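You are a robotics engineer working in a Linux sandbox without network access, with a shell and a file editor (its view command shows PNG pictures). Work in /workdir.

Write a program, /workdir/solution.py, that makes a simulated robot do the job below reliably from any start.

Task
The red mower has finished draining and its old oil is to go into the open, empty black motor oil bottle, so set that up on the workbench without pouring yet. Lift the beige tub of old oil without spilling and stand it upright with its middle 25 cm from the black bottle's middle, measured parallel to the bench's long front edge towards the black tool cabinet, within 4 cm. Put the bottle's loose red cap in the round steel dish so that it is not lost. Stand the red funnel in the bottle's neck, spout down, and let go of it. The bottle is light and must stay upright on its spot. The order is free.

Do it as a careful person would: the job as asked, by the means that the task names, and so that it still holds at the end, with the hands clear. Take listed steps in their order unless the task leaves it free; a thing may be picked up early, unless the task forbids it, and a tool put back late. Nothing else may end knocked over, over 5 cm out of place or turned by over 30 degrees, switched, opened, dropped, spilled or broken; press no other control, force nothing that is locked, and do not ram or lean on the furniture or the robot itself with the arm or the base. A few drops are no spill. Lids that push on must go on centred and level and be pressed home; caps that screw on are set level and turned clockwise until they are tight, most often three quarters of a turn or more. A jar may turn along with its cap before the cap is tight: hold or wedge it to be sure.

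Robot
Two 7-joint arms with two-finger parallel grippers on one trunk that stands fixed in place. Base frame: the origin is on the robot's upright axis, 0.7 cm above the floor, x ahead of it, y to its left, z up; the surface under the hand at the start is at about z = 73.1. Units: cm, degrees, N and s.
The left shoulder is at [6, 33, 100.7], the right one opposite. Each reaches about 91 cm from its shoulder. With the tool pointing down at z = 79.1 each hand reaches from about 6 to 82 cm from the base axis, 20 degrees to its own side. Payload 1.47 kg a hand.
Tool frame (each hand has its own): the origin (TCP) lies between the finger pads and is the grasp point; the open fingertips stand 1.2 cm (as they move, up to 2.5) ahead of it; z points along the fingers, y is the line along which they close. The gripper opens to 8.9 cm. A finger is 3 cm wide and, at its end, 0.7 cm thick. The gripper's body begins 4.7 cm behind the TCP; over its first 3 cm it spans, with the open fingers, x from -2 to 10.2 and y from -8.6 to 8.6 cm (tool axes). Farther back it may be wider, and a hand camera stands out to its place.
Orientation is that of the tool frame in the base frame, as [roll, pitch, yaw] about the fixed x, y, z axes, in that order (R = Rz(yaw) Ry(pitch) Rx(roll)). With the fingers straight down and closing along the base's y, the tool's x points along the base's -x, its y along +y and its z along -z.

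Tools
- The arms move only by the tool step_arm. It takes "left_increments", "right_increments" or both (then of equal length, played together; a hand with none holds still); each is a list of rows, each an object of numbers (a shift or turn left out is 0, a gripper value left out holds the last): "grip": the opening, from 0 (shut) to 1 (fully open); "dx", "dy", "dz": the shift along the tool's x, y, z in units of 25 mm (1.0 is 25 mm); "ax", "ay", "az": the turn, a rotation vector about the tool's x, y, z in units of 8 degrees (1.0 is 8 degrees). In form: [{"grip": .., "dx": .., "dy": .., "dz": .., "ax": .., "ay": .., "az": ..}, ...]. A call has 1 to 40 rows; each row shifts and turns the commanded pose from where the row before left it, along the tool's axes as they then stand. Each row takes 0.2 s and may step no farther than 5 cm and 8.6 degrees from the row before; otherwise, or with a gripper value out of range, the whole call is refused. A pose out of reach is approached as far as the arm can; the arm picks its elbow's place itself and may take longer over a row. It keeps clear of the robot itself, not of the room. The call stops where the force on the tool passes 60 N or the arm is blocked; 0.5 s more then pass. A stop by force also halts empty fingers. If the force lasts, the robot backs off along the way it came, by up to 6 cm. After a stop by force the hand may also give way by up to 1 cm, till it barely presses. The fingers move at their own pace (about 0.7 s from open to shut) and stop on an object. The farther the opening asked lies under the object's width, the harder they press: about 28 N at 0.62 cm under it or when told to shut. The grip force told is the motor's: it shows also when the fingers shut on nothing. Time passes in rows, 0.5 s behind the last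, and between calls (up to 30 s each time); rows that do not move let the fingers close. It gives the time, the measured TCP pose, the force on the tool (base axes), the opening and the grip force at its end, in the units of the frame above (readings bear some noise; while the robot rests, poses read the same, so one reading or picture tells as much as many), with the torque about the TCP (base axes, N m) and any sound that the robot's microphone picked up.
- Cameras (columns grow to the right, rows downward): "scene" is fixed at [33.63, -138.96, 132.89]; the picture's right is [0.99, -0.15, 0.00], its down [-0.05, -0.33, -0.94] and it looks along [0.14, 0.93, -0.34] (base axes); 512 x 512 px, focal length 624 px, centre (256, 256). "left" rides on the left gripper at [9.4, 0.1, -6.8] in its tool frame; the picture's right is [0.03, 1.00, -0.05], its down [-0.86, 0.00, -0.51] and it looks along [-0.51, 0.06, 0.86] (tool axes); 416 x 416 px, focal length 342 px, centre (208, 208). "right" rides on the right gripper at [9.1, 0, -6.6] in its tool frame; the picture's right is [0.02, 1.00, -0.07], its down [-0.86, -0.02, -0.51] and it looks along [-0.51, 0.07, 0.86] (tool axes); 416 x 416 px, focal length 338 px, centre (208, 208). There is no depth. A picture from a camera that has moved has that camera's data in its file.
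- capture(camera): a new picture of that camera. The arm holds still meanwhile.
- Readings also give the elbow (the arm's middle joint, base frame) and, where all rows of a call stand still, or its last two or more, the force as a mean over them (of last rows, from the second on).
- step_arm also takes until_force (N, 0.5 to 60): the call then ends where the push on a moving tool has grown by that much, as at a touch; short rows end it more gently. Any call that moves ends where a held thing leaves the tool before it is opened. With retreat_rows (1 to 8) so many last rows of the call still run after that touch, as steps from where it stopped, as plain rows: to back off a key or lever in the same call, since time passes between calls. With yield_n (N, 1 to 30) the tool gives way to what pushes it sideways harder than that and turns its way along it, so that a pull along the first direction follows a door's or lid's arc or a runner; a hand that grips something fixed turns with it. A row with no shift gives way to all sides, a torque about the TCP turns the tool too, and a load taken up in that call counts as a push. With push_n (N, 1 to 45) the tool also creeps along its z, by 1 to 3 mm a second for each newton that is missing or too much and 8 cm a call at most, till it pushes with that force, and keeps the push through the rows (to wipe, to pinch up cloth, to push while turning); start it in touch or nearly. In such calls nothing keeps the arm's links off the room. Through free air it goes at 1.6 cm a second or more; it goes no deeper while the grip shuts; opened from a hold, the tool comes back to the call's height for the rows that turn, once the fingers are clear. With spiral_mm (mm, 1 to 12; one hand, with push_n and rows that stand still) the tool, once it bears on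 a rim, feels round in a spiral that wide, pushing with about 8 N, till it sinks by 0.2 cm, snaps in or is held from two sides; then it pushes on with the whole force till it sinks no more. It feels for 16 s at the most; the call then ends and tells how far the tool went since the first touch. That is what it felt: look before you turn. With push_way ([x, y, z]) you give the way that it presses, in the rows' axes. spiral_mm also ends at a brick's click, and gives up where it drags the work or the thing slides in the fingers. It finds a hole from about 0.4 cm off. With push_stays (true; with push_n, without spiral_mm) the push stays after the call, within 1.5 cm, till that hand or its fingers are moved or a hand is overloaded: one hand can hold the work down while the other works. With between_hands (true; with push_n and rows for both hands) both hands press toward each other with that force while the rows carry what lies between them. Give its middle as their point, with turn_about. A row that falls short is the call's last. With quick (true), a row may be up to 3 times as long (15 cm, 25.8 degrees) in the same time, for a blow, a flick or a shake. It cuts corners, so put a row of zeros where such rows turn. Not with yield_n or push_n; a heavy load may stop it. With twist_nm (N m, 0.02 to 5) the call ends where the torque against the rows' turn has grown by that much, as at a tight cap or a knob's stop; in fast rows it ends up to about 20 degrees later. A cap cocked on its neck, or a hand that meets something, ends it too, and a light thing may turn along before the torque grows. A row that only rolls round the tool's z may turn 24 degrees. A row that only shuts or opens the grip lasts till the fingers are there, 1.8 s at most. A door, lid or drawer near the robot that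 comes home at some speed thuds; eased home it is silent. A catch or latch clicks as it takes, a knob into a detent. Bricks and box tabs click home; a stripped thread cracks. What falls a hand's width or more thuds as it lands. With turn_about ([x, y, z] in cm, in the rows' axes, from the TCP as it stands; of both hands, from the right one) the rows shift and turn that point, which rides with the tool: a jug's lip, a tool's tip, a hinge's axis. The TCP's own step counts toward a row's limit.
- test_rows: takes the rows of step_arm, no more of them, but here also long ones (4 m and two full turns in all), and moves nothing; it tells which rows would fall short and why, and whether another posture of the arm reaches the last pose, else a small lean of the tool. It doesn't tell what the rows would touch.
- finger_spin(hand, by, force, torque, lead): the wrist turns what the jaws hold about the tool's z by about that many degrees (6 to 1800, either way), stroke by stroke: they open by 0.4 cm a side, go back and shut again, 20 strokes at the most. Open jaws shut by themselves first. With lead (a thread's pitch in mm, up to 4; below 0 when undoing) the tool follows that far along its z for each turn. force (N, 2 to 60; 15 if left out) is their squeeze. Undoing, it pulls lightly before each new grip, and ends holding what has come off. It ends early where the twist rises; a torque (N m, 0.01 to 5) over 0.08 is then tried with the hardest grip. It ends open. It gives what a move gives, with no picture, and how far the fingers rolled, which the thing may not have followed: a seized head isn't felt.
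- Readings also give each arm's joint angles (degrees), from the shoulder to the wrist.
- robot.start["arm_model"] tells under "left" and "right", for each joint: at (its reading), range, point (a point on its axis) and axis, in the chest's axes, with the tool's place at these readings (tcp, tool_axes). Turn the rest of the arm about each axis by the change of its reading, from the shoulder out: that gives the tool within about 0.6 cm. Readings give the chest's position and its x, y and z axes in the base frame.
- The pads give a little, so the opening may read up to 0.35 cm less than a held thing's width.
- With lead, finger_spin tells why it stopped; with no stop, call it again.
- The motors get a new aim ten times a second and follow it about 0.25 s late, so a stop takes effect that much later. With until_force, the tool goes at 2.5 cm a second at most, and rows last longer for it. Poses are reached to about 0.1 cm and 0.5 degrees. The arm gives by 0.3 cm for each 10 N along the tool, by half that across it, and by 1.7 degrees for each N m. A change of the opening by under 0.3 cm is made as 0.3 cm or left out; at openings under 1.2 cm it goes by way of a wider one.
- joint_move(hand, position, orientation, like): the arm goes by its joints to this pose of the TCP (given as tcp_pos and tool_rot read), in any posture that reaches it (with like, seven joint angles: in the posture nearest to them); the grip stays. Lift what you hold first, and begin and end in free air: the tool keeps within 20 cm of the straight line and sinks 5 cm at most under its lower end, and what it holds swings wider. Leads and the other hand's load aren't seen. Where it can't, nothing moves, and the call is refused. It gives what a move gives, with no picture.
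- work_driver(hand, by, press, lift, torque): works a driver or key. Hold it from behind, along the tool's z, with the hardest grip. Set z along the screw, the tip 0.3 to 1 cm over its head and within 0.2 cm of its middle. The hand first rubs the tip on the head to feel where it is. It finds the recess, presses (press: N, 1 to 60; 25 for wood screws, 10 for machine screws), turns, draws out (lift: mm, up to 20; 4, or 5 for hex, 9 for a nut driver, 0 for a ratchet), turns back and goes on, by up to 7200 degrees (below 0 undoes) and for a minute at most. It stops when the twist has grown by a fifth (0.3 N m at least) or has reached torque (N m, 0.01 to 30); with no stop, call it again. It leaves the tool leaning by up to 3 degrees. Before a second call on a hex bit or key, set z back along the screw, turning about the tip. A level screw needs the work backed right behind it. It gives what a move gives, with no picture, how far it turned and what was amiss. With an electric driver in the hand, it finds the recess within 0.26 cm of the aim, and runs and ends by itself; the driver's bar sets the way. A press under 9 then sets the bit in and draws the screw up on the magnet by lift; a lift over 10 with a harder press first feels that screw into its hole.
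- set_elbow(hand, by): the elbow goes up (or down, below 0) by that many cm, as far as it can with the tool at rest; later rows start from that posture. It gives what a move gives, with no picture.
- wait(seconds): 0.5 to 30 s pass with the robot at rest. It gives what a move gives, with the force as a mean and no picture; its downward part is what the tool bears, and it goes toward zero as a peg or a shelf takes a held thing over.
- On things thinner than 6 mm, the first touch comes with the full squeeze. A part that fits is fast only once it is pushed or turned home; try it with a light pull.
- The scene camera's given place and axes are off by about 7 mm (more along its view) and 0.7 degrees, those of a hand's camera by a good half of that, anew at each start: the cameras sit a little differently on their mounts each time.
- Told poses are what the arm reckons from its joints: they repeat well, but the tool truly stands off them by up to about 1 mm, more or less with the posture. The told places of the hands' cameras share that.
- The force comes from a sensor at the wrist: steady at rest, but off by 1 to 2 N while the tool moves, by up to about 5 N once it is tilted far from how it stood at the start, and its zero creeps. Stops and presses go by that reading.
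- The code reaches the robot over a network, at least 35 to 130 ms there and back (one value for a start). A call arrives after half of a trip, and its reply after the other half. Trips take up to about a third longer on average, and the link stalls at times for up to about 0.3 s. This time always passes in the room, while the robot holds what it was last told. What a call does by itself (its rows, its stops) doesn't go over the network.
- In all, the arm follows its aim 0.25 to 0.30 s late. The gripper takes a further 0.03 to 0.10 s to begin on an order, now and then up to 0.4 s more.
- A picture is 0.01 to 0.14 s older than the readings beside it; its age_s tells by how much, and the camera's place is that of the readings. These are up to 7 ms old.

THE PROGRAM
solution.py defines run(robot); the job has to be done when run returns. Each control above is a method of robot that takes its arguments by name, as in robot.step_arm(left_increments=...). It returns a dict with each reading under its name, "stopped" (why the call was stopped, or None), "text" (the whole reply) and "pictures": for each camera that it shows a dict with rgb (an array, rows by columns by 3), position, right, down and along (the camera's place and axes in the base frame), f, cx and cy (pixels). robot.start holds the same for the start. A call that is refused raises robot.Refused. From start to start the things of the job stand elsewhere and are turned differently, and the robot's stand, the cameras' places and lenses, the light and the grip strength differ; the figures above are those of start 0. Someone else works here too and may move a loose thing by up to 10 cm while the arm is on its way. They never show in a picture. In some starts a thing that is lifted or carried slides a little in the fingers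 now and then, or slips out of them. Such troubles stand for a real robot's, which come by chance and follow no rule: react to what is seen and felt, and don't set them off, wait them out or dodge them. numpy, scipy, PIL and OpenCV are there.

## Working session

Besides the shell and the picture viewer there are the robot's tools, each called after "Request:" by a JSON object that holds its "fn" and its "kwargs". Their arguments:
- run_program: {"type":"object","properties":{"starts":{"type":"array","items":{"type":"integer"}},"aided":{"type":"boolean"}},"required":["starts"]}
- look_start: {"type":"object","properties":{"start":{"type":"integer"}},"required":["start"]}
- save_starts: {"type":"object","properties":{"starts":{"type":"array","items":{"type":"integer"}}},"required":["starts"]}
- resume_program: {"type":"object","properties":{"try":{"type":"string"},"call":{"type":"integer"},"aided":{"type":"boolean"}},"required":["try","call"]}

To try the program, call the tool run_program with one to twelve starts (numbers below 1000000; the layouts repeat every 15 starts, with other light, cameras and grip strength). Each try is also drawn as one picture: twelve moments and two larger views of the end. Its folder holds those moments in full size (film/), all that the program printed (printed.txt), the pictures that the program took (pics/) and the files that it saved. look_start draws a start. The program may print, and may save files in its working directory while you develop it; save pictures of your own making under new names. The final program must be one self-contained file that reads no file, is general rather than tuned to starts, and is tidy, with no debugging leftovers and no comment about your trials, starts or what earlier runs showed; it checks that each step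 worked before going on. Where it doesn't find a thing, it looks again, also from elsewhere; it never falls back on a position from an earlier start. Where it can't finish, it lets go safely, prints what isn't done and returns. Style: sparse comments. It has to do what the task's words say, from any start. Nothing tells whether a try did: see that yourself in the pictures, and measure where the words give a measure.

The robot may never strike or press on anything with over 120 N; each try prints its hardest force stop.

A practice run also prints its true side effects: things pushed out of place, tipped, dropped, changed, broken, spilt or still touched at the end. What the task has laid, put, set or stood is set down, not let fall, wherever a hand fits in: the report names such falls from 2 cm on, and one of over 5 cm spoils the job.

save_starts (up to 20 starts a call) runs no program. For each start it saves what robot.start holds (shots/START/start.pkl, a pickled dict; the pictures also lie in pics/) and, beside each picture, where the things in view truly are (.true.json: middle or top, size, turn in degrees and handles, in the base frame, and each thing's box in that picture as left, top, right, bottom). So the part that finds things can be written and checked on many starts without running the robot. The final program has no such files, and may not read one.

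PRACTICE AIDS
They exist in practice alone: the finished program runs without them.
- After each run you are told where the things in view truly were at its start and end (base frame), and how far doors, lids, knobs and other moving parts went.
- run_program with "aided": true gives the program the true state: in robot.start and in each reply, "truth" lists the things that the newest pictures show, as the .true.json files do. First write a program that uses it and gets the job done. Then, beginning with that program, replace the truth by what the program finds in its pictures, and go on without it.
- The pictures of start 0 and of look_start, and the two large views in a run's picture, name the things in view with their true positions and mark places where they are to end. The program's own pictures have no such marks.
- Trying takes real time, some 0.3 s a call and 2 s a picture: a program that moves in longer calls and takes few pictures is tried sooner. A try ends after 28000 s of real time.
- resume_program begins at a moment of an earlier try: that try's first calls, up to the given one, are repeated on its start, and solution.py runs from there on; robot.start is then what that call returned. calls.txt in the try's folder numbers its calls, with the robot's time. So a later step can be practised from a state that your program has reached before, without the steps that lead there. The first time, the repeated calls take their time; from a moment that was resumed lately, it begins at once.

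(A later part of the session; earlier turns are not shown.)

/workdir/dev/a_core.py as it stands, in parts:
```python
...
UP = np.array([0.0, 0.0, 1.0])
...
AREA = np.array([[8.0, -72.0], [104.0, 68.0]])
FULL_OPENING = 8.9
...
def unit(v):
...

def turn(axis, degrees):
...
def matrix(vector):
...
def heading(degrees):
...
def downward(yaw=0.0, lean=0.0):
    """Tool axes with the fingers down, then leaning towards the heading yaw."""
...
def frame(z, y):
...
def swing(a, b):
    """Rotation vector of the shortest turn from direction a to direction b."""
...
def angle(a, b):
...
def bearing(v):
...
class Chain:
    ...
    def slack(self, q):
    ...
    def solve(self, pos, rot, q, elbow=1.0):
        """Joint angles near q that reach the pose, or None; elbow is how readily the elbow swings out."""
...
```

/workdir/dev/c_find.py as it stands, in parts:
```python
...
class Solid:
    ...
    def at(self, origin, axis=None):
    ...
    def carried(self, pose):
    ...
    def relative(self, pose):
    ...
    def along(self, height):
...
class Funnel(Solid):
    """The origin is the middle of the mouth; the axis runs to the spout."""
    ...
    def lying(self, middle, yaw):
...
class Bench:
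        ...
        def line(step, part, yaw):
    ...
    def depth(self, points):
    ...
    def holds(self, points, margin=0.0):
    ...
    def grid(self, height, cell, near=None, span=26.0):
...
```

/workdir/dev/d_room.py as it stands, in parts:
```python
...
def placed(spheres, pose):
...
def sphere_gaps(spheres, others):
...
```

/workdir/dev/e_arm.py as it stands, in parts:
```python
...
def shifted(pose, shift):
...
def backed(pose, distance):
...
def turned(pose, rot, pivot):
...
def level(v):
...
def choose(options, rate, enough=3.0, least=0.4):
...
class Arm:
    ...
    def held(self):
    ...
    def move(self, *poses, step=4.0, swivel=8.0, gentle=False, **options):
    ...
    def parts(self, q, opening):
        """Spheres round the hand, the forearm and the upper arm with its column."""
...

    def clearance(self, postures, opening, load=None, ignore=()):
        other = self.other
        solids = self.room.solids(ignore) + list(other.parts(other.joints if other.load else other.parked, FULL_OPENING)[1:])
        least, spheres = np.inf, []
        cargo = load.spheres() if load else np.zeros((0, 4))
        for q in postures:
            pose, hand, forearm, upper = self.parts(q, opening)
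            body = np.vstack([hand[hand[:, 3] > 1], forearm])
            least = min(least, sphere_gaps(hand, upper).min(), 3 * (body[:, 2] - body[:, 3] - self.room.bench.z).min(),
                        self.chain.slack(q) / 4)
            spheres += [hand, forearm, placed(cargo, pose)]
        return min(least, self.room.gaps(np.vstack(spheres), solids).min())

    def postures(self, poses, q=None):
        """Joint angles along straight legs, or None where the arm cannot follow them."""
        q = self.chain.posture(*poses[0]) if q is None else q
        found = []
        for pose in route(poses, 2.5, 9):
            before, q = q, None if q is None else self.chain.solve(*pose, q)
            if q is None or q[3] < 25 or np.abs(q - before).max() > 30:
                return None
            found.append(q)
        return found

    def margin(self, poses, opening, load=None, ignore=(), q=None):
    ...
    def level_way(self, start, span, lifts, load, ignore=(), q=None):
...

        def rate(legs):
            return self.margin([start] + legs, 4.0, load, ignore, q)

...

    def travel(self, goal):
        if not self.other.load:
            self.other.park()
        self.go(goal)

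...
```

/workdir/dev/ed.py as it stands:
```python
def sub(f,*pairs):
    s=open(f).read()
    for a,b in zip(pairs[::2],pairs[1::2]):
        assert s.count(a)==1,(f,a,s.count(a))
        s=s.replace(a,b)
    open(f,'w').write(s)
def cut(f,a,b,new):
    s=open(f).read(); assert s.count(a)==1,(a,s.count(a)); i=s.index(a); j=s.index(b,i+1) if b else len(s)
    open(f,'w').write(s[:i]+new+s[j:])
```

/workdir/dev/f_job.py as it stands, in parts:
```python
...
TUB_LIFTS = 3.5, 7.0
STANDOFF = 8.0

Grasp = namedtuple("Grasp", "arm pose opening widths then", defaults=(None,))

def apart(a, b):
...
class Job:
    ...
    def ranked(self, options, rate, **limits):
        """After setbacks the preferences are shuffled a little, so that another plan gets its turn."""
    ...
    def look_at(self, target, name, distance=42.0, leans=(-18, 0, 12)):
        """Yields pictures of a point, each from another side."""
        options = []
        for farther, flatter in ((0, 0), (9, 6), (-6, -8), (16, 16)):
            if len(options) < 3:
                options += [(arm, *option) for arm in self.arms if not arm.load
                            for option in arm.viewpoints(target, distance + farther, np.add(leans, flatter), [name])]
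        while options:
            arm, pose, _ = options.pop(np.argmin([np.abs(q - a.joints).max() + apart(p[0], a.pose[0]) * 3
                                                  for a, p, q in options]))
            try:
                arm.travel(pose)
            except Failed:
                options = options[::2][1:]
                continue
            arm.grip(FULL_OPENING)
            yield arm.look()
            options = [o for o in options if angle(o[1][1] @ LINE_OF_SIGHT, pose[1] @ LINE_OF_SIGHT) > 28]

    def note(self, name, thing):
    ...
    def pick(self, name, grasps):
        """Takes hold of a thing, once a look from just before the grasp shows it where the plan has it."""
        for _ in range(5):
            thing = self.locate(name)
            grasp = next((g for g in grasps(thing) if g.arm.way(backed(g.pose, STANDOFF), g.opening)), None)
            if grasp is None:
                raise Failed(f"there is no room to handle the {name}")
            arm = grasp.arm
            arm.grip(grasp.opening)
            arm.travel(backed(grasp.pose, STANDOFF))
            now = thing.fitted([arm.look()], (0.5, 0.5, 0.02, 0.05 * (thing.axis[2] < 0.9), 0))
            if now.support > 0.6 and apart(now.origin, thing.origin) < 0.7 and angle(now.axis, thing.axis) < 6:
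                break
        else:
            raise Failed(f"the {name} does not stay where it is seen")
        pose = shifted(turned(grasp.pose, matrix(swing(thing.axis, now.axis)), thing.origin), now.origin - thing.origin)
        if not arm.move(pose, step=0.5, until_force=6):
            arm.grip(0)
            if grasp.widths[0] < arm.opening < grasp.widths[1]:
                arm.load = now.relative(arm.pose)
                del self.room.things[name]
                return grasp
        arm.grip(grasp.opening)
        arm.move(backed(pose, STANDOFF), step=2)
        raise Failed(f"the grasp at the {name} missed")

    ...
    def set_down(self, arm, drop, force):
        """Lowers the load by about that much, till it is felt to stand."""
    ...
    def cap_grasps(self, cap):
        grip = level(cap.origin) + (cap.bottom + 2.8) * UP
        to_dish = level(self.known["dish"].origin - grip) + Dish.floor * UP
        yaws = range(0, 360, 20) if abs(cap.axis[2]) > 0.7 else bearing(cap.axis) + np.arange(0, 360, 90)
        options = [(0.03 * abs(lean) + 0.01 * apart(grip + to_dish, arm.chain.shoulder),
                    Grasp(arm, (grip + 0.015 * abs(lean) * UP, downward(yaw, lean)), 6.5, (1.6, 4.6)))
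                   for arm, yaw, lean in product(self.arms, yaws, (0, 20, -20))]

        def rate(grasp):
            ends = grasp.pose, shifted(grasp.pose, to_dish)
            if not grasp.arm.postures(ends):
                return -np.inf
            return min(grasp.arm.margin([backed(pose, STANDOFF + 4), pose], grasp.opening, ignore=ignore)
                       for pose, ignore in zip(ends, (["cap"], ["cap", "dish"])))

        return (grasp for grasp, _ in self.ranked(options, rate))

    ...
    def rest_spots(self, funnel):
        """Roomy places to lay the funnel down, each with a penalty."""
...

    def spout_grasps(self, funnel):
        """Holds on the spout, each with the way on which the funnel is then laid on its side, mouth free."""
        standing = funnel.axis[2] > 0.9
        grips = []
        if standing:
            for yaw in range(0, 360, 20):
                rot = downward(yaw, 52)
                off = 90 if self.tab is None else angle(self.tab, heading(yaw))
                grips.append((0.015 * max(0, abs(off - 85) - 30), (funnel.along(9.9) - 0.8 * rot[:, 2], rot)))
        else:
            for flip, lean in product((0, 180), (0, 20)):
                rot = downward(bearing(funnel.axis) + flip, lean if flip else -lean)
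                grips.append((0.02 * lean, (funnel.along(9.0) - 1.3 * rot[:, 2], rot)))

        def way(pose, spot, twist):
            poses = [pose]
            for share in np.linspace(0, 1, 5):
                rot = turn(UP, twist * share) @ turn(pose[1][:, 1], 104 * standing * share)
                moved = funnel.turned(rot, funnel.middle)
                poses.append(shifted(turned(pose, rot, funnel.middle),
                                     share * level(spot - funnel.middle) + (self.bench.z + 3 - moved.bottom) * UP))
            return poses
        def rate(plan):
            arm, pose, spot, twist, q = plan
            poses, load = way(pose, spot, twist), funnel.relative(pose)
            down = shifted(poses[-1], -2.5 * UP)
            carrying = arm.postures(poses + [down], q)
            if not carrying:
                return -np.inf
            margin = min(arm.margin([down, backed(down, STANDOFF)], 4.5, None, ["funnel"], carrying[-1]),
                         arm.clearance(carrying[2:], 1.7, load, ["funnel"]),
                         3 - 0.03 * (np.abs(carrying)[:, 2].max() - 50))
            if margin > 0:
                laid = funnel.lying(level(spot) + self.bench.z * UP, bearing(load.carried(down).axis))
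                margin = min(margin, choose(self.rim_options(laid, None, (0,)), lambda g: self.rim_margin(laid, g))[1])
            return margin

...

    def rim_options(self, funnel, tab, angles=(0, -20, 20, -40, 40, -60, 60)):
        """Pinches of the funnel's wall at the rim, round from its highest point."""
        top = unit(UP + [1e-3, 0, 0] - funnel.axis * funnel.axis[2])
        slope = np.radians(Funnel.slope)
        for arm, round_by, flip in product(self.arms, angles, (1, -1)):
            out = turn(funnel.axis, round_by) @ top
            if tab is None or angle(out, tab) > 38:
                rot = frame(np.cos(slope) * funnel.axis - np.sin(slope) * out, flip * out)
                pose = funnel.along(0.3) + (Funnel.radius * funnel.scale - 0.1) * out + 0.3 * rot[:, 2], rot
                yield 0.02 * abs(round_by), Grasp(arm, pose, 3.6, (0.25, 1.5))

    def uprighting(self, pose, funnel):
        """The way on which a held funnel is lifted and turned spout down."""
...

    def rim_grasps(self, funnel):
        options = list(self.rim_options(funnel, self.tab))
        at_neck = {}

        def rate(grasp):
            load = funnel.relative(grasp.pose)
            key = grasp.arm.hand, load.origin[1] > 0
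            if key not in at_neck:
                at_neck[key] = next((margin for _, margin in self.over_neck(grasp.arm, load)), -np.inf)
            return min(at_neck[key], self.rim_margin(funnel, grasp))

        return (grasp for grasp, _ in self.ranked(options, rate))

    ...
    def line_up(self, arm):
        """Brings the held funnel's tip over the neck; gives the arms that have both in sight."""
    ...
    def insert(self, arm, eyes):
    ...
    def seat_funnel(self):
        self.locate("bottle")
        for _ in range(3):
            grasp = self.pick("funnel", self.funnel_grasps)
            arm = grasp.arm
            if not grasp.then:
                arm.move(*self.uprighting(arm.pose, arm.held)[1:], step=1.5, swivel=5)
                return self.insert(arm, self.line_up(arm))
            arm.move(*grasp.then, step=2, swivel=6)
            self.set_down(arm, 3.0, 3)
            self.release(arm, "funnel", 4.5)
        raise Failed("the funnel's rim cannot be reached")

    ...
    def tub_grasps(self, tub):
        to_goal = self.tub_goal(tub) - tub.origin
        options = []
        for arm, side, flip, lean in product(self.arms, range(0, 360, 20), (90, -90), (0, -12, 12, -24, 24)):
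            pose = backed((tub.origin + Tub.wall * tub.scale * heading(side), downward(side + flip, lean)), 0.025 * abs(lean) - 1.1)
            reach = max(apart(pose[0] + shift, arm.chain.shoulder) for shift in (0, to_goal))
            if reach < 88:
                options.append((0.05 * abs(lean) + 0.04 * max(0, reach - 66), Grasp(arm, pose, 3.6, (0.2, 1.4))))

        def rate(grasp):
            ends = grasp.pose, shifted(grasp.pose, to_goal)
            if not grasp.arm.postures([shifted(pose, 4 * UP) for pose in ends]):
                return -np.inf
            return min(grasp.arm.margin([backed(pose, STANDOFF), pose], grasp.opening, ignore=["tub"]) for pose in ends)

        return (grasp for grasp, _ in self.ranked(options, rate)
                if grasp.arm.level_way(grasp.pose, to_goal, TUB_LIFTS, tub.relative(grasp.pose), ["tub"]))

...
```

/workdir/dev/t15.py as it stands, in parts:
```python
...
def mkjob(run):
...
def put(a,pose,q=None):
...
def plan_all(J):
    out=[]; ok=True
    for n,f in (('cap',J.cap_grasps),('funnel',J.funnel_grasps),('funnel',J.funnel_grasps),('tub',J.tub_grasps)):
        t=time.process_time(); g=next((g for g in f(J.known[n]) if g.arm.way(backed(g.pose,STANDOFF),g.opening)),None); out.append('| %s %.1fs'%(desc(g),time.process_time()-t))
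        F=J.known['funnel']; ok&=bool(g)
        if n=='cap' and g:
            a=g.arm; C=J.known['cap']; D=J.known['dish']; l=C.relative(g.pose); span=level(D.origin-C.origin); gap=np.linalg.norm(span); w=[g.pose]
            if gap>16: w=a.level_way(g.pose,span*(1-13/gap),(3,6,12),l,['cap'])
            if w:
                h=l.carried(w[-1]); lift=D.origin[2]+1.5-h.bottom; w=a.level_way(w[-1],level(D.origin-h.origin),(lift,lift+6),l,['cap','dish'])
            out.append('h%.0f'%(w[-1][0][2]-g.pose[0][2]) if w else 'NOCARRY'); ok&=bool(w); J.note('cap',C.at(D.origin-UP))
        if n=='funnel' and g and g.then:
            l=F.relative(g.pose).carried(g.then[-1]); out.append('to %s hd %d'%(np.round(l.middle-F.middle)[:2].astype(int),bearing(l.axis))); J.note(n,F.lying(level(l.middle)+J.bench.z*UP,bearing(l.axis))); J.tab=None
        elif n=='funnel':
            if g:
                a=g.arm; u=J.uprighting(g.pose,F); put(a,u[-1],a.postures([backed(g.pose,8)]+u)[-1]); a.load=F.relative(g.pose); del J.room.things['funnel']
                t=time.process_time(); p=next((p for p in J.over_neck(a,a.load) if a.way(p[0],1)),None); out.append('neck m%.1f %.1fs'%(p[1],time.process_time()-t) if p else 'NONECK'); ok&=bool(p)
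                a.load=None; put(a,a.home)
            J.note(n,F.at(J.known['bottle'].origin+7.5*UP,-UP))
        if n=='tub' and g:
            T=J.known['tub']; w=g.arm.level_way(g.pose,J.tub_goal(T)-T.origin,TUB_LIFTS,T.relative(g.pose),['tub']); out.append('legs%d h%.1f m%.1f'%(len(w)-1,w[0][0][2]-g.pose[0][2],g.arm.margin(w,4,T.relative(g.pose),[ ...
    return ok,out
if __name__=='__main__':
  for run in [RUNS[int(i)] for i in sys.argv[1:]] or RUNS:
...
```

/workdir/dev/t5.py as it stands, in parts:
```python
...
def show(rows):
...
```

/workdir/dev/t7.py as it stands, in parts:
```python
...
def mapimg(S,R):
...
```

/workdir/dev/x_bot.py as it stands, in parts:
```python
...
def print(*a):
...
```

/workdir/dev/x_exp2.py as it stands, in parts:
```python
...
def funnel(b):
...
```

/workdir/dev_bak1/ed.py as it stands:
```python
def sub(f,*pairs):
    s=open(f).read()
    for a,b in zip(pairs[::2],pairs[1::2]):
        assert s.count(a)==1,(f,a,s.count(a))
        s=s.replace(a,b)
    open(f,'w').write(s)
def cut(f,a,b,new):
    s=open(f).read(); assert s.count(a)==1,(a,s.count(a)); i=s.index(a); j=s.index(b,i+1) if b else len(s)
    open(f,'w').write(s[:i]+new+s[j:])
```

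View /workdir/my/a.png

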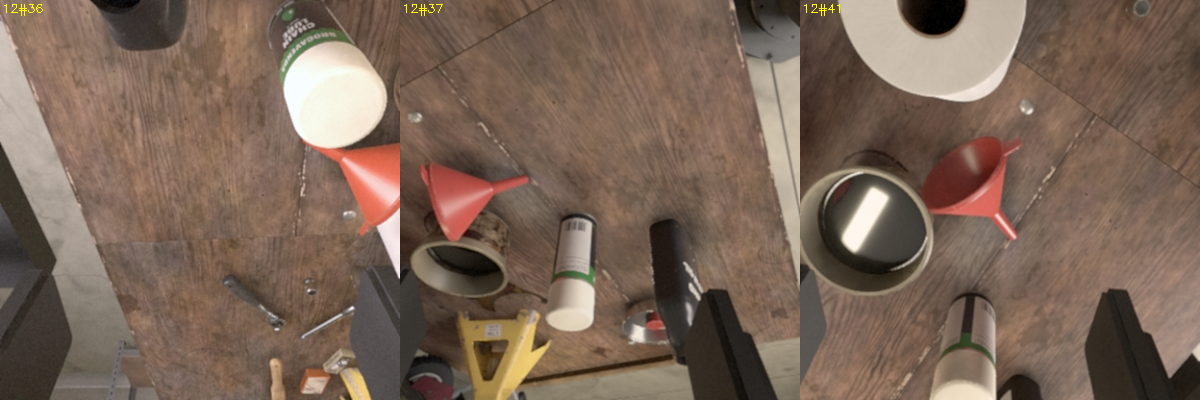

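```bash
cd /workdir/dev && python3 - <<'EOF'
from ed import *
cut('e_arm.py','    def clearance(self','    def postures(self','''    def clearance(self, postures, opening, load=None, ignore=()):
        """The least free distance round arm and load; a load is forgiven what it touches at first."""
        other = self.other
        solids = self.room.solids(ignore) + list(other.parts(other.joints if other.load else other.parked, FULL_OPENING)[1:])
        least, spheres, poses = np.inf, [], []
        for q in postures:
            pose, hand, forearm, upper = self.parts(q, opening)
            body = np.vstack([hand[hand[:, 3] > 1], forearm])
            least = min(least, sphere_gaps(hand, upper).min(), 3 * (body[:, 2] - body[:, 3] - self.room.bench.z).min(),
                        self.chain.slack(q) / 4)
            spheres += [hand, forearm]
            poses.append(pose)
        if load:
            balls = load.spheres()
            cargo = np.array([placed(balls, pose) for pose in poses])
            gaps = self.room.gaps(np.vstack(cargo), solids).reshape(len(poses), -1)
            pardon = np.maximum(0, 2 - gaps[0] - 0.2 * np.linalg.norm((cargo - cargo[0])[..., :2], axis=-1))
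            least = min(least, (gaps + pardon).min())
        return min(least, self.room.gaps(np.vstack(spheres), solids).min())

''')
cut('e_arm.py','''
        def rate(legs):''','    def travel(self','''        arrived = load.carried(shifted(start, span + lifts[-1] * UP)).spheres()
        enough = min(3.0, self.margin([start], 4.0, load, ignore, q), self.room.gaps(arrived, self.room.solids(ignore)).min())
        return choose(options, lambda legs: self.margin([start] + legs, 4.0, load, ignore, q),
                      max(enough, 1.0), np.clip(enough - 0.3, -1.5, 0.4))[0]

''')
F='f_job.py'
sub(F,'''            for flip, lean in product((0, 180), (0, 20)):
                rot = downward(bearing(funnel.axis) + flip, lean if flip else -lean)
                grips.append((0.02 * lean, (funnel.along(9.0) - 1.3 * rot[:, 2], rot)))
''','''            for flip, lean in product((0, 180), (0, 20, 38)):
                rot = downward(bearing(funnel.axis) + flip, lean if flip else -lean)
                grips.append((0.02 * lean, (funnel.along(9.0) - 1.3 * rot[:, 2] + 0.012 * lean * UP, rot)))
''','arm.clearance(carrying[2:], 1.7','arm.clearance(carrying, 1.7',
'choose(self.rim_options(laid, None, (0,)), lambda','choose(self.rim_options(laid, None, (0,), (0,)), lambda')
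cut(F,'    def rim_options(self','    def rim_grasps(self','''    def rim_options(self, funnel, tab, angles=(0, -20, 20, -40, 40, -60, 60), draws=(0, 8, -8, 18)):
        """Pinches of the wall round from the rim's highest point, each with a way that turns the spout down."""
        top = unit(UP + [1e-3, 0, 0] - funnel.axis * funnel.axis[2])
        slope = np.radians(Funnel.slope)
        for round_by, flip, draw in product(angles, (1, -1), draws):
            out = turn(funnel.axis, round_by) @ top
            if tab is None or angle(out, tab) > 38:
                rot = frame(np.cos(slope) * funnel.axis - np.sin(slope) * out, flip * out)
                pose = funnel.along(0.3) + (Funnel.radius * funnel.scale - 0.1) * out + 0.3 * rot[:, 2], rot
                way = []
                for share in np.linspace(0, 1, 4):
                    tilt = matrix(swing(funnel.axis, -UP) * share)
                    rise = funnel.bottom + 3 - funnel.turned(tilt, funnel.middle).bottom
                    way.append(shifted(turned(pose, tilt, funnel.middle), rise * UP - share * draw * level(funnel.axis)))
                for arm in self.arms:
                    yield 0.02 * abs(round_by) + 0.05 * abs(draw), Grasp(arm, pose, 3.6, (0.25, 1.5), way)

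    def rim_margin(self, funnel, grasp):
        arm, load = grasp.arm, funnel.relative(grasp.pose)
        reaching = arm.postures([backed(grasp.pose, STANDOFF), grasp.pose])
        if not reaching or not self.bench.holds(load.carried(grasp.then[-1]).middle, 4):
            return -np.inf
        return min(arm.clearance(reaching, grasp.opening, None, ["funnel"]),
                   arm.margin([grasp.pose] + grasp.then, 1.0, load, ["funnel"], reaching[-1]))

''')
cut(F,'''            arm = grasp.arm
            if not grasp.then:''','            self.set_down(arm, 3.0, 3)','''            arm = grasp.arm
            arm.move(*grasp.then, step=2, swivel=6)
            if arm.held.axis[2] < -0.9:
                return self.insert(arm, self.line_up(arm))
''')
sub('t15.py',"if n=='funnel' and g and g.then:","if n=='funnel' and g and g.opening>4:","u=J.uprighting(g.pose,F)","u=[g.pose]+g.then")
EOF
cat > t21.py <<'EOF'
# random dropped funnels / caps / tubs
from t15 import *
import copy
what=sys.argv[1]; N=int(sys.argv[2]); rng=np.random.default_rng(int(sys.argv[3])); ims=[]; tot=[0,0]
for run in [RUNS[int(i)] for i in sys.argv[4:]] or RUNS:
    J,S=mkjob(run); K=dict(J.known); im=mapimg(S,J.room); res=''; t0=time.process_time()
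    px=lambda p: tuple(((p[:2]-AREA[0]+.5)/0.45)[::-1].round().astype(int).tolist())
    for k in range(N):
        for n,t in K.items(): J.note(n,t)
        while True:
            if what=='funnel':
                c=K['bottle'].origin+rng.random()*(K['funnel'].origin+[10,0,0]-K['bottle'].origin)+rng.normal(0,12,3); c[2]=J.bench.z
                T=K[what].lying(c,rng.random()*360) if rng.random()<0.75 else K[what].at(c)
            elif what=='cap':
                c=K['cap'].origin+rng.random()*(K['dish'].origin-K['cap'].origin)+rng.normal(0,7,3); c[2]=K['cap'].origin[2]; T=K[what].at(c)
            else:
                c=K['tub'].origin+heading(rng.random()*360)*rng.uniform(4,10); T=K[what].at(c)
            if J.bench.holds(T.spheres()[:,:3],0).all() and J.room.gaps(T.spheres(),J.room.solids([what])).min()>-0.5: break
        J.note(what,T); J.tab=None; f=getattr(J,what+'_grasps'); r=''
        for i in range(3):
            F=J.known[what]
            g=next((g for g in f(F) if g.arm.way(backed(g.pose,STANDOFF),g.opening)),None)
            r+='X' if not g else 's' if g.opening==5 else 'r'
            if r[-1]!='s': break
            l=F.relative(g.pose).carried(g.then[-1]); J.note(what,F.lying(level(l.middle)+J.bench.z*UP,bearing(l.axis)))
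        res+=' '+r; tot[r[-1]=='r']+=1
        col=(255,0,255) if r[-1]!='r' else (0,255,0) if r=='r' else (0,200,255)
        cv2.circle(im,px(T.origin),3,col,1)
        if what=='funnel': cv2.line(im,px(T.origin),px(T.tip),col,1)
    print(run[9:],res,'%.0fs'%(time.process_time()-t0),flush=True); ims.append(im)
print(tot); show([ims[i:i+4] for i in range(0,len(ims),4)])
EOF
python3 t15.py 0 3 12 & python3 t21.py funnel 8 0; wait
```

```text
0 | l yaw-80 lean0 0.1s h6 | r yaw-80 lean51 0.8s to [12  4] hd -79 | r yaw-169 lean31 0.2s neck m5.0 0.1s | r yaw109 lean0 0.1s legs1 h3.5 m4.2
3 | l yaw-120 lean0 0.1s h6 | r yaw-59 lean51 0.5s to [ 4 -7] hd -60 | r yaw-149 lean31 0.2s neck m5.0 0.2s | r yaw-50 lean0 0.1s legs1 h3.5 m2.0
12 | l yaw19 lean19 0.8s h12 | r yaw-80 lean51 0.4s to [13 -6] hd -80 | r yaw-169 lean31 0.2s neck m5.0 0.1s | r yaw109 lean0 1.0s legs2 h3.5 m2.2
0  sr r r sr r sr sr r 11s
1  r r sr sr r sr r r 7s
2  r sr r sr r r r r 7s
3  sr sr r sr r sr sr r 20s
4  r r sr r r X r r 7s
5  r r r sr sr r r r 7s
6  sr r r X r r r r 12s
7  r r r r r r sr r 4s
8  X sr r X r r sr r 13s
9  sr r sr r r sr r r 12s
10  r sr r sr r sr r sr 9s
11  r sr X r sr r sr sr 6s
12  sr r r sr r r r X 9s
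13  sr r r sr sr r r r 4s
14  r sr sr sr X r r sr 16s
[7, 113]
```

View /workdir/my/a.png

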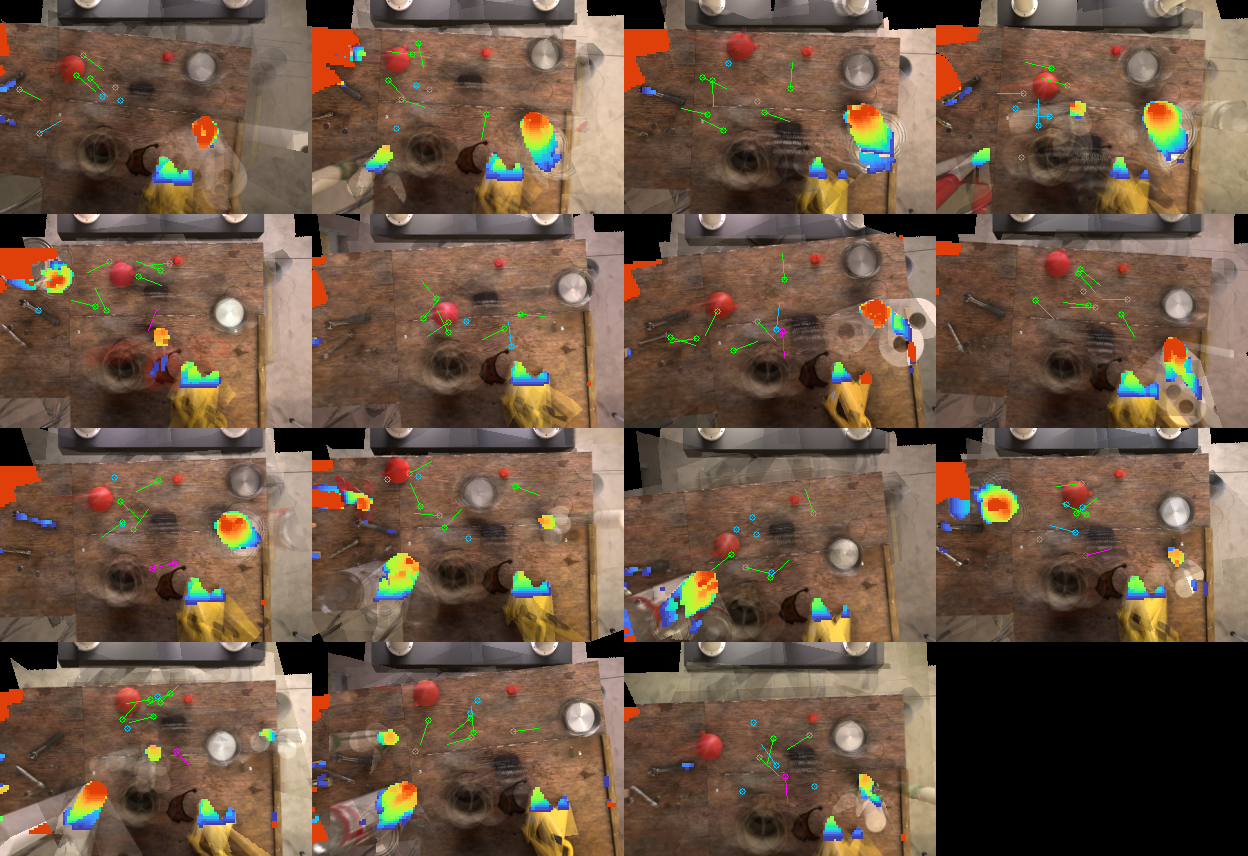

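```bash
cd /workdir/dev && python3 - <<'EOF'
from ed import *
F='f_job.py'
cut(F,'    def spout_grasps(self','    def rim_margin(self','''    def tipping(self, pose, funnel, turns, shift, lift):
        """The way on which a held funnel is lifted, then shifted while it goes through these turns."""
        return [shifted(turned(pose, rot, funnel.middle),
                        share * shift + (funnel.bottom + lift - funnel.turned(rot, funnel.middle).bottom) * UP)
                for rot, share in zip(turns, STAGES)]

    def spout_holds(self, funnel):
        if funnel.axis[2] > 0.7:
            for yaw in range(0, 360, 20):
                rot = matrix(swing(UP, funnel.axis)) @ downward(yaw, 52)
                off = 90 if self.tab is None else angle(self.tab, heading(yaw))
                yield 0.015 * max(0, abs(off - 85) - 30), (funnel.along(9.9) - 0.8 * rot[:, 2], rot)
        else:
            for flip, lean, aside in product((0, 180), (0, 20, 38, -10), (0, 20, -20)):
                rot = turn(level(funnel.axis), aside) @ downward(bearing(funnel.axis) + flip, lean if flip else -lean)
                grip = funnel.along(9.0) - 1.3 * rot[:, 2] + (0.012 * abs(lean) + 0.025 * abs(aside)) * UP
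                yield 0.02 * abs(lean) + 0.05 * abs(aside), (grip, rot)

    def spout_grasps(self, funnel):
        """Holds on the spout, each with the way on which the funnel is then laid on its side, mouth free."""
        def grasp(arm, pose, spot, twist, lift):
            tilt = max(0, angle(funnel.axis, -UP) - 76)
            over = pose[1][:, 1] if tilt > 95 else swing(funnel.axis, -UP)
            turns = [turn(UP, twist * share) @ turn(over, tilt * share) for share in STAGES]
            way = self.tipping(pose, funnel, turns, level(spot - funnel.middle), lift)
            return Grasp(arm, pose, 5.0, (0.9, 2.6), way + [shifted(way[-1], (self.bench.z + 3 - funnel.bottom - lift) * UP)])

        def rate(plan):
            q, arm, pose, spot = plan[:4]
            way, load = grasp(*plan[1:]).then, funnel.relative(pose)
            down = shifted(way[-1], -2.5 * UP)
            carrying = arm.postures([pose, *way, down], q)
            if not carrying:
                return -np.inf
            margin = min(arm.margin([down, backed(down, STANDOFF)], 4.5, None, ["funnel"], carrying[-1]),
                         arm.clearance(carrying, 1.7, load, ["funnel"]),
                         3 - 0.03 * (np.abs(carrying)[:, 2].max() - 50))
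            if margin > 0:
                laid = funnel.lying(level(spot) + self.bench.z * UP, bearing(load.carried(down).axis))
                margin = min(margin, choose(islice(self.rim_options(laid, None), 4), lambda g: self.rim_margin(laid, g))[1])
            return margin

        holds = []
        for arm, (penalty, pose) in product(self.arms, self.spout_holds(funnel)):
            reaching = arm.postures([backed(pose, STANDOFF), pose])
            margin = min(3.0, arm.clearance(reaching, 5.0, None, ["funnel"])) if reaching else 0
            if margin > 0.4:
                penalty += 3 - margin + 0.02 * max(0, apart(pose[0], arm.chain.shoulder) - 50)
                holds.append((penalty, (reaching[-1], arm, pose)))
        for lift in (3, 12, 24):
            options = [(penalty + far + 0.006 * abs(twist), (*hold, spot, twist, lift)) for (penalty, hold), (far, spot), twist
                       in product(holds, self.rest_spots(funnel), (0, -45, 45, -90, 90, -150, 150))]
            for plan, _ in self.ranked(sorted(options, key=lambda option: option[0])[:300], rate):
                yield grasp(*plan[1:])

    def rim_options(self, funnel, tab):
        """Pinches of the wall round from the rim's highest point, each with a way that turns the spout down."""
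        top = unit(UP - [0.1, 0, 0] - funnel.axis * (funnel.axis @ [-0.1, 0, 1]))
        slope = np.radians(Funnel.slope)
        escapes = [(draw * level(funnel.axis), 3) for draw in (0, 8, -8, 18)]
        escapes += [(-back * self.bench.inward, lift) for back, lift in ((0, 12), (15, 24))]
        for (shift, lift), round_by, flip in product(escapes, (0, -20, 20, -40, 40, -60, 60, -80, 80), (1, -1)):
            out = turn(funnel.axis, round_by) @ top
            if tab is None or angle(out, tab) > 38:
                rot = frame(np.cos(slope) * funnel.axis - np.sin(slope) * out, flip * out)
                pose = funnel.along(0.3) + (Funnel.radius * funnel.scale - 0.1) * out + 0.3 * rot[:, 2], rot
                way = self.tipping(pose, funnel, [matrix(swing(funnel.axis, -UP) * share) for share in STAGES], shift, lift)
                penalty = 0.02 * abs(round_by) + 0.05 * (np.linalg.norm(shift) + lift - 3)
                yield from ((penalty, Grasp(arm, pose, 3.6, (0.25, 1.5), way)) for arm in self.arms)

''')
sub(F,'STANDOFF = 8.0\n','STANDOFF = 8.0\nSTAGES = np.linspace(0, 1, 5)\n')
EOF
python3 t21.py cap 10 0 > ../my/cap.txt & python3 t21.py funnel 8 0; wait; cat ../my/cap.txt | tr -d ' ' | tr '\n' ' '
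```

```text
0  sr r r sr r sr sr r 15s
1  r r sr sr r sr r r 9s
2  r sr r sr r r r r 10s
3  sr sr r sr r r sr r 22s
4  r r sr r r X r r 11s
5  r r r sr sr r r r 12s
6  sr r r X r r r r 18s
7  r r r r r r sr r 5s
8  r sr r sr r r sr r 24s
9  sr r sr r r sr r r 15s
10  sr sr r sr r sr r sr 36s
11  r sr X r sr r sr sr 10s
12  sr r r sr r r r sr 27s
13  sr r r sr sr r r r 5s
14  r sr sr sr r r r sr 23s
[3, 117]
0XrrXXrrrrr9s 1rrrrrrrXrr7s 2rrrrrXrXXX5s 3rrrrrrrrrr4s 4rrrrrrrrrr4s 5rrrrXrrrrr4s 6rXXrXrrrrr9s 7XrrrrXrrrX6s 8rrrrrrrXrr9s 9rrrXrrrrrr5s 10rXrrXrrrrr6s 11rXrrrrrrXr4s 12rrrrrrrrXr6s 13Xrrrrrrrrr6s 14rrrrrrrrXX8s [25,125] 
```

```bash
cd /workdir/dev && sed -i "s/            if J.bench.holds(T.spheres/            if apart(T.origin,K['dish'].origin)>7 and (what=='tub' or apart(T.origin,K['tub'].origin)>7) and J.bench.holds(T.spheres/" t21.py && (python3 t21.py cap 20 0 | tr -d ' ' | tr '\n' ' ')
```

```text
0rrXrrrrrrrrrrrrrrrXr15s 1rrXrrrrrrrrrrrrrrrrr10s 2rrrrrrrrrrrrrrrrXrrr8s 3rrrrrrrrrrrXrrrrrrrr10s 4rrrrrrrrrrrrrrrrrrrr6s 5rrrrrrrrrrrrrrrXrrrr9s 6rrrrrrXrrrXrrrrrrrrr17s 7rrrrrXrrrrrrrrrrrrrr6s 8rrrrrrrrrrrrXrrrrrrr14s 9rrXrXrrXrrrrrrrrrrrr13s 10rrrrrrrrrrXrrrrrrrrr10s 11rrrrrrrrrrrrrrrrrrrr7s 12XrrrrrrrrrrrrrrrXrrr13s 13rrrrrrrrrrrrrrrrrrrr9s 14rrrrrrXrrrrrrrXrrrrr9s [18,282] 
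```

View /workdir/my/a.png

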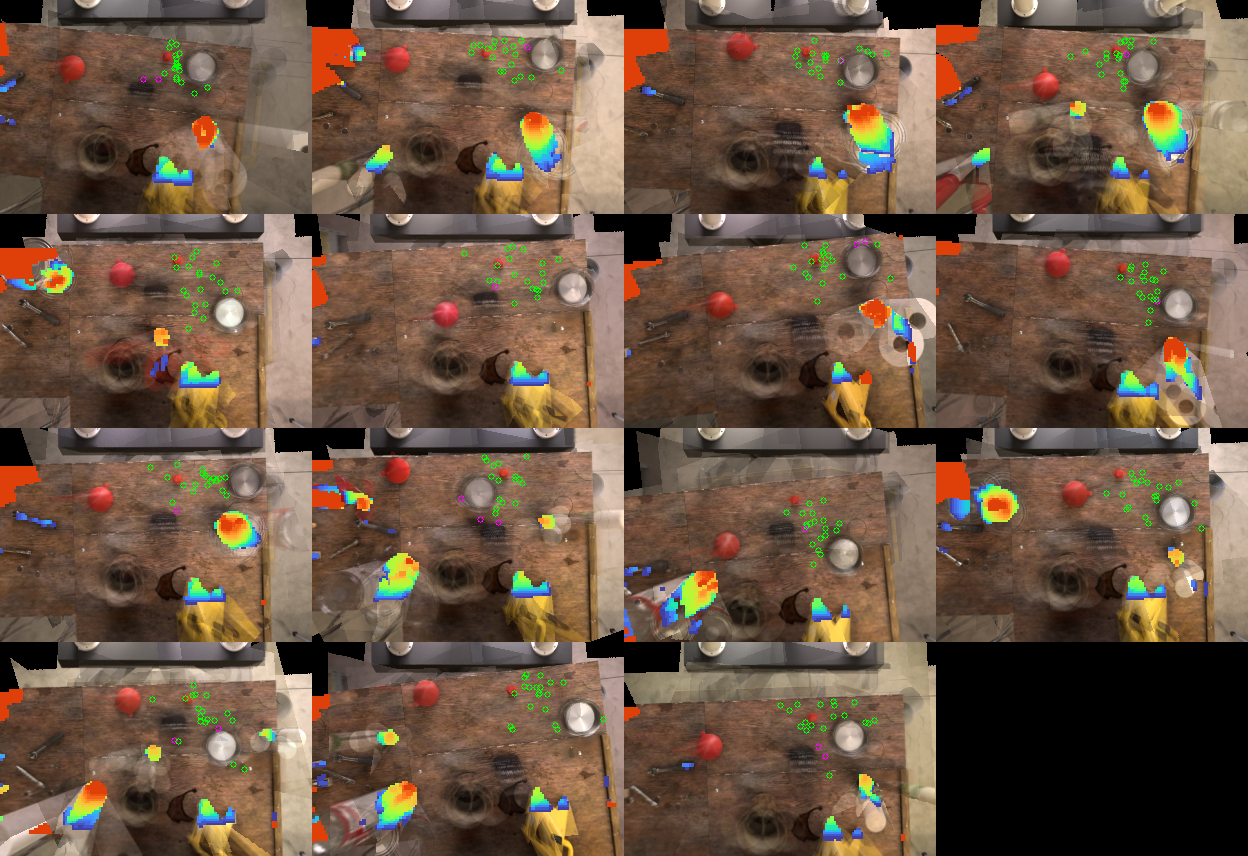

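```bash
cd /workdir/dev && python3 - <<'EOF'
from ed import *
F='f_job.py'
cut(F,'''        options = [(0.03 * abs(lean) + 0.01 * apart(grip''','''
        def rate(grasp):
            ends = grasp.pose, shifted(grasp.pose, to_dish)''','''        options = []
        for arm, yaw, lean, off in product(self.arms, yaws, (0, 20, -20, 40, -40), (0, 0.8, -0.8)):
            pose = grip + 0.35 * bool(lean) * UP + off * heading(yaw), downward(yaw, lean)
            penalty = 0.03 * abs(lean) + 2 * abs(off) + 0.01 * apart(grip + to_dish, arm.chain.shoulder)
            options.append((penalty, Grasp(arm, pose, 6.5, (1.6, 4.6))))
''')
EOF
(python3 t21.py tub 8 0 | tr -d ' ' | tr '\n' ' ') & (python3 t21.py cap 20 0 | tr -d ' ' | tr '\n' ' '; echo); wait
```

```text
0rrrrrrrr8s 1rrrrrXrr7s 2rrrrrrrX9s 3rrrrrrrr5s 4rrrXXXXr11s 5rrXrrrrr7s 6rrrrrrrr8s 7rrrrXrrr14s 8rrrrrrrr5s 9rrrXrrrr11s 10XXrXXXXX62s 11rrrrXrrX14s 12rrrrrrrr16s 13rrrrrXrX9s 14rrrrrrrr6s [20,100] 0rrrrrrrrrrrrrrrrrrXr28s 1rrrrrrrrrrrrrrrrrrrr16s 2rrrrrrrrrrrrrrrrrrrr21s 3rrrrrrrrrrrrrrrrrrrr19s 4rrrrrrrrrrrrrrrrrrrr9s 5rrrrrrrrrrrrrrrXrrrr20s 6rrrrrrXrrrXrrrrrrrrr29s 7rrrrrrrrrrrrrrrrrrrr12s 8rrrrrrrrrrrrXrrrrrrr30s 9rrXrrrrrrrrrrrrrrrrr40s 10rrrrrrrrrrrrrrrrrrrr22s 11rrrrrrrrrrrrrrrrrrrr10s 12rrrrrrrrrrrrrrrrrrrr32s 13rrrrrrrrrrrrrrrrrrrr11s 14rrrrrrXrrrrrrrrrrrrr24s [7,293] 
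```

```bash
cd /workdir/dev && (python3 t21.py tub 12 1 1 2 4 5 7 10 11 13 | tr -d ' ' | tr '\n' ' '); for d in ../runs/0*; do python3 - $d <<'EOF'
import sys,re,os
f=sys.argv[1]+'/log.txt'
if os.path.exists(f):
    seen={}
    for l in open(f):
        m=re.search(r"note (\w+)\(.*TRUE', \[([-\d.]+), ([-\d.]+)",l)
        if m: seen.setdefault(m[1],[]).append((float(m[2]),float(m[3])))
    print(os.path.basename(sys.argv[1]),{k:list(dict.fromkeys(v))[:3] for k,v in seen.items() if k in('Tub','Dish','Neck') and len(set(v))>(2 if k=='Tub' else 1)})
EOF
done
```

```text
1rrrrrrrrrrrr8s 2Xrrrrrrrrrrr9s 4rrrrrrrrrrrr19s 5rrrrrrrrrrrr10s 7rrrrrrrrrrrr8s 10XXXXXXXXrXXX133s 11rrrrrrrrXrrr12s 13rrrrrrrrrrrr14s [13,83] 006_start0 {}
007_start1 {}
007_start10 {}
007_start12 {}
007_start2 {}
007_start3 {}
007_start4 {}
007_start5 {}
007_start6 {}
007_start7 {}
007_start9 {}
008_start0 {}
008_start1 {}
008_start2 {}
008_start3 {}
008_start4 {}
008_start5 {}
008_start6 {}
008_start7 {}
009_start10 {}
009_start11 {}
009_start12 {}
009_start13 {}
009_start14 {}
009_start8 {}
009_start9 {}
010_start0 {}
010_start4 {'Dish': [(51.9, 30.8), (51.9, 30.7)]}
011_start0 {'Dish': [(37.7, 17.9), (37.8, 17.8)]}
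011_start12 {}
011_start3 {}
011_start4 {'Dish': [(51.9, 30.8), (51.9, 30.7)]}
012_start1 {}
012_start12 {}
012_start2 {}
012_start5 {}
012_start6 {}
012_start7 {}
```

View /workdir/my/a.png

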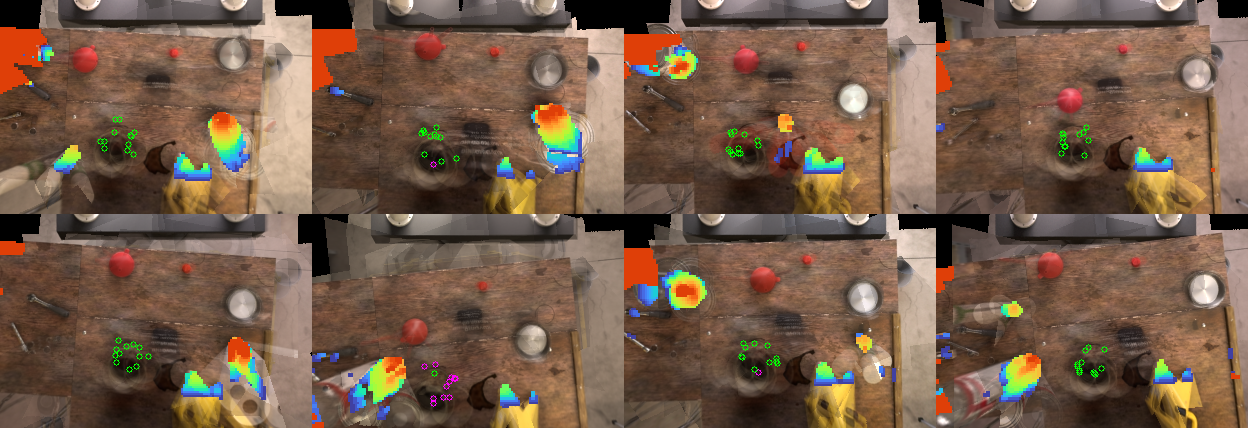

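```bash
cd /workdir/dev && python3 - <<'EOF'
from ed import *
sub('f_job.py','(0, -12, 12, -24, 24))','(0, -12, 12, -24, 24, -36, 36))')
sub('t21.py',"        while True:\n","        if what=='tub': J.note('funnel',K['funnel'].at(K['bottle'].origin+7.5*UP,-UP))\n        while True:\n")
EOF
cat > t22.py <<'EOF'
# random clutter and thing places
from t15 import *
N=int(sys.argv[1]); seed=int(sys.argv[2]); ims=[]; tot=[0,0]
def scene(J,K,H0,rng):
    B=J.bench; R=J.room
    for a in J.arms: put(a,a.home)
    at=lambda d,y:np.r_[np.linalg.solve([B.inward[:2],[0,1]],[B.front+d,y]),0]
    while True:
        P=dict(tub=level(K['tub'].origin),cap=level(K['cap'].origin),bottle=at(rng.uniform(18,45),K['bottle'].origin[1]),funnel=at(rng.uniform(7,33),rng.uniform(-35,-10)),dish=at(rng.uniform(8,36),rng.uniform(0,45)))
        r=dict(tub=8,cap=2,bottle=6,funnel=6,dish=7.5)
        if all(apart(P[a],P[b])>r[a]+r[b]+3 for a,b in combinations(P,2)) and B.holds(P['dish'],7): break
    for n in P: J.note(n,K[n].at(P[n]+K[n].origin[2]*UP))
    P['goal']=P['bottle']+25*B.rightward; r['goal']=8
    H=H0*((B.depth(R.grid)>48)&(R.grid[...,1]>-8)&(H0<17)); cl=[]
    for k in range(3):
        rad,h=[(3.5,20),(3.5,17),(5.5,26),(8,24)][rng.integers(4)]
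        while True:
            p=at(rng.uniform(8,58),rng.uniform(-50,45))
            if all(apart(p,P[n])>r[n]+rad+6 for n in P): break
        P[k]=p; r[k]=rad; H=np.maximum(H,h*(np.linalg.norm(level(R.grid-p),axis=-1)<rad))
    R.heights=H; R.field=ndimage.distance_transform_edt(np.arange(50)>=H[...,None])-0.7
    return P,r
if __name__=='__main__':
 for i in [int(i) for i in sys.argv[3:]] or range(15):
    J,S=mkjob(RUNS[i]); K=dict(J.known); H0=J.room.heights.copy(); tab=J.tab
    for k in range(N):
        P,r=scene(J,K,H0,np.random.default_rng([seed,i,k])); J.tab=tab
        ok,out=plan_all(J); tot[ok]+=1
        if not ok or 'h7.0' in out[-1]:
            print(i,k,*out,flush=True)
            im=cv2.applyColorMap(cv2.resize((J.room.heights*8).astype(np.uint8),None,fx=2.2,fy=2.2),cv2.COLORMAP_TURBO)[...,::-1].copy()
            for n in P:
                c=tuple(((P[n][:2]-AREA[0])*2.2)[::-1].round().astype(int).tolist()); cv2.circle(im,c,int(r[n]*2.2),(255,255,255)); cv2.putText(im,str(n)[0],(c[0]-4,c[1]+4),0,0.4,(255,255,255))
            cv2.putText(im,f'{i} {k}',(2,12),0,0.4,(255,255,0)); ims.append(im)
 print(tot); ims and show([ims[i:i+4] for i in range(0,len(ims),4)])
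EOF
(python3 t21.py tub 8 0 | tr -d ' ' | tr '\n' ' ') & python3 t22.py 4 0; wait
```

```text
6 2 | l yaw-59 lean0 0.2s NOCARRY | r yaw140 lean51 1.4s to [ 2 -5] hd 94 | r yaw-171 lean31 0.2s neck m5.0 0.3s | r yaw-30 lean0 0.2s legs1 h3.5 m3.2
11 2 | l yaw-80 lean0 0.1s NOCARRY | r yaw-20 lean51 0.3s to [ 1 -1] hd -64 | r yaw-158 lean31 0.3s neck m5.0 0.1s | r yaw-50 lean0 0.2s legs1 h3.5 m3.5
11 3 | l yaw-19 lean0 0.1s NOCARRY | r yaw140 lean52 0.4s to [10 -2] hd 139 | r yaw-127 lean31 0.3s neck m5.0 0.1s | r yaw-50 lean0 0.2s legs1 h3.5 m3.5
12 3 | l yaw0 lean19 1.0s NOCARRY | r yaw100 lean52 0.7s to [ 8 -8] hd 99 | r yaw-166 lean31 0.2s neck m5.0 0.1s | r yaw109 lean0 0.2s legs1 h3.5 m5.8
0rrrrrrrr6s 1rrrrrXrr8s 2rrrrrrrr11s 3rrrrrrrr6s 4rrrXXXrr14s 5rrrrrrrr6s 6rrrrrrrr7s 7rrrrrrrr14s 8rrrrrrrr3s 9rrrrrrrr13s 10rrrrrXrr7s 11rrrrrXrr14s 12rrrrrrrr12s 13rrrrrrrr13s 14Xrrrrrrr6s [7,113] [4, 56]
```

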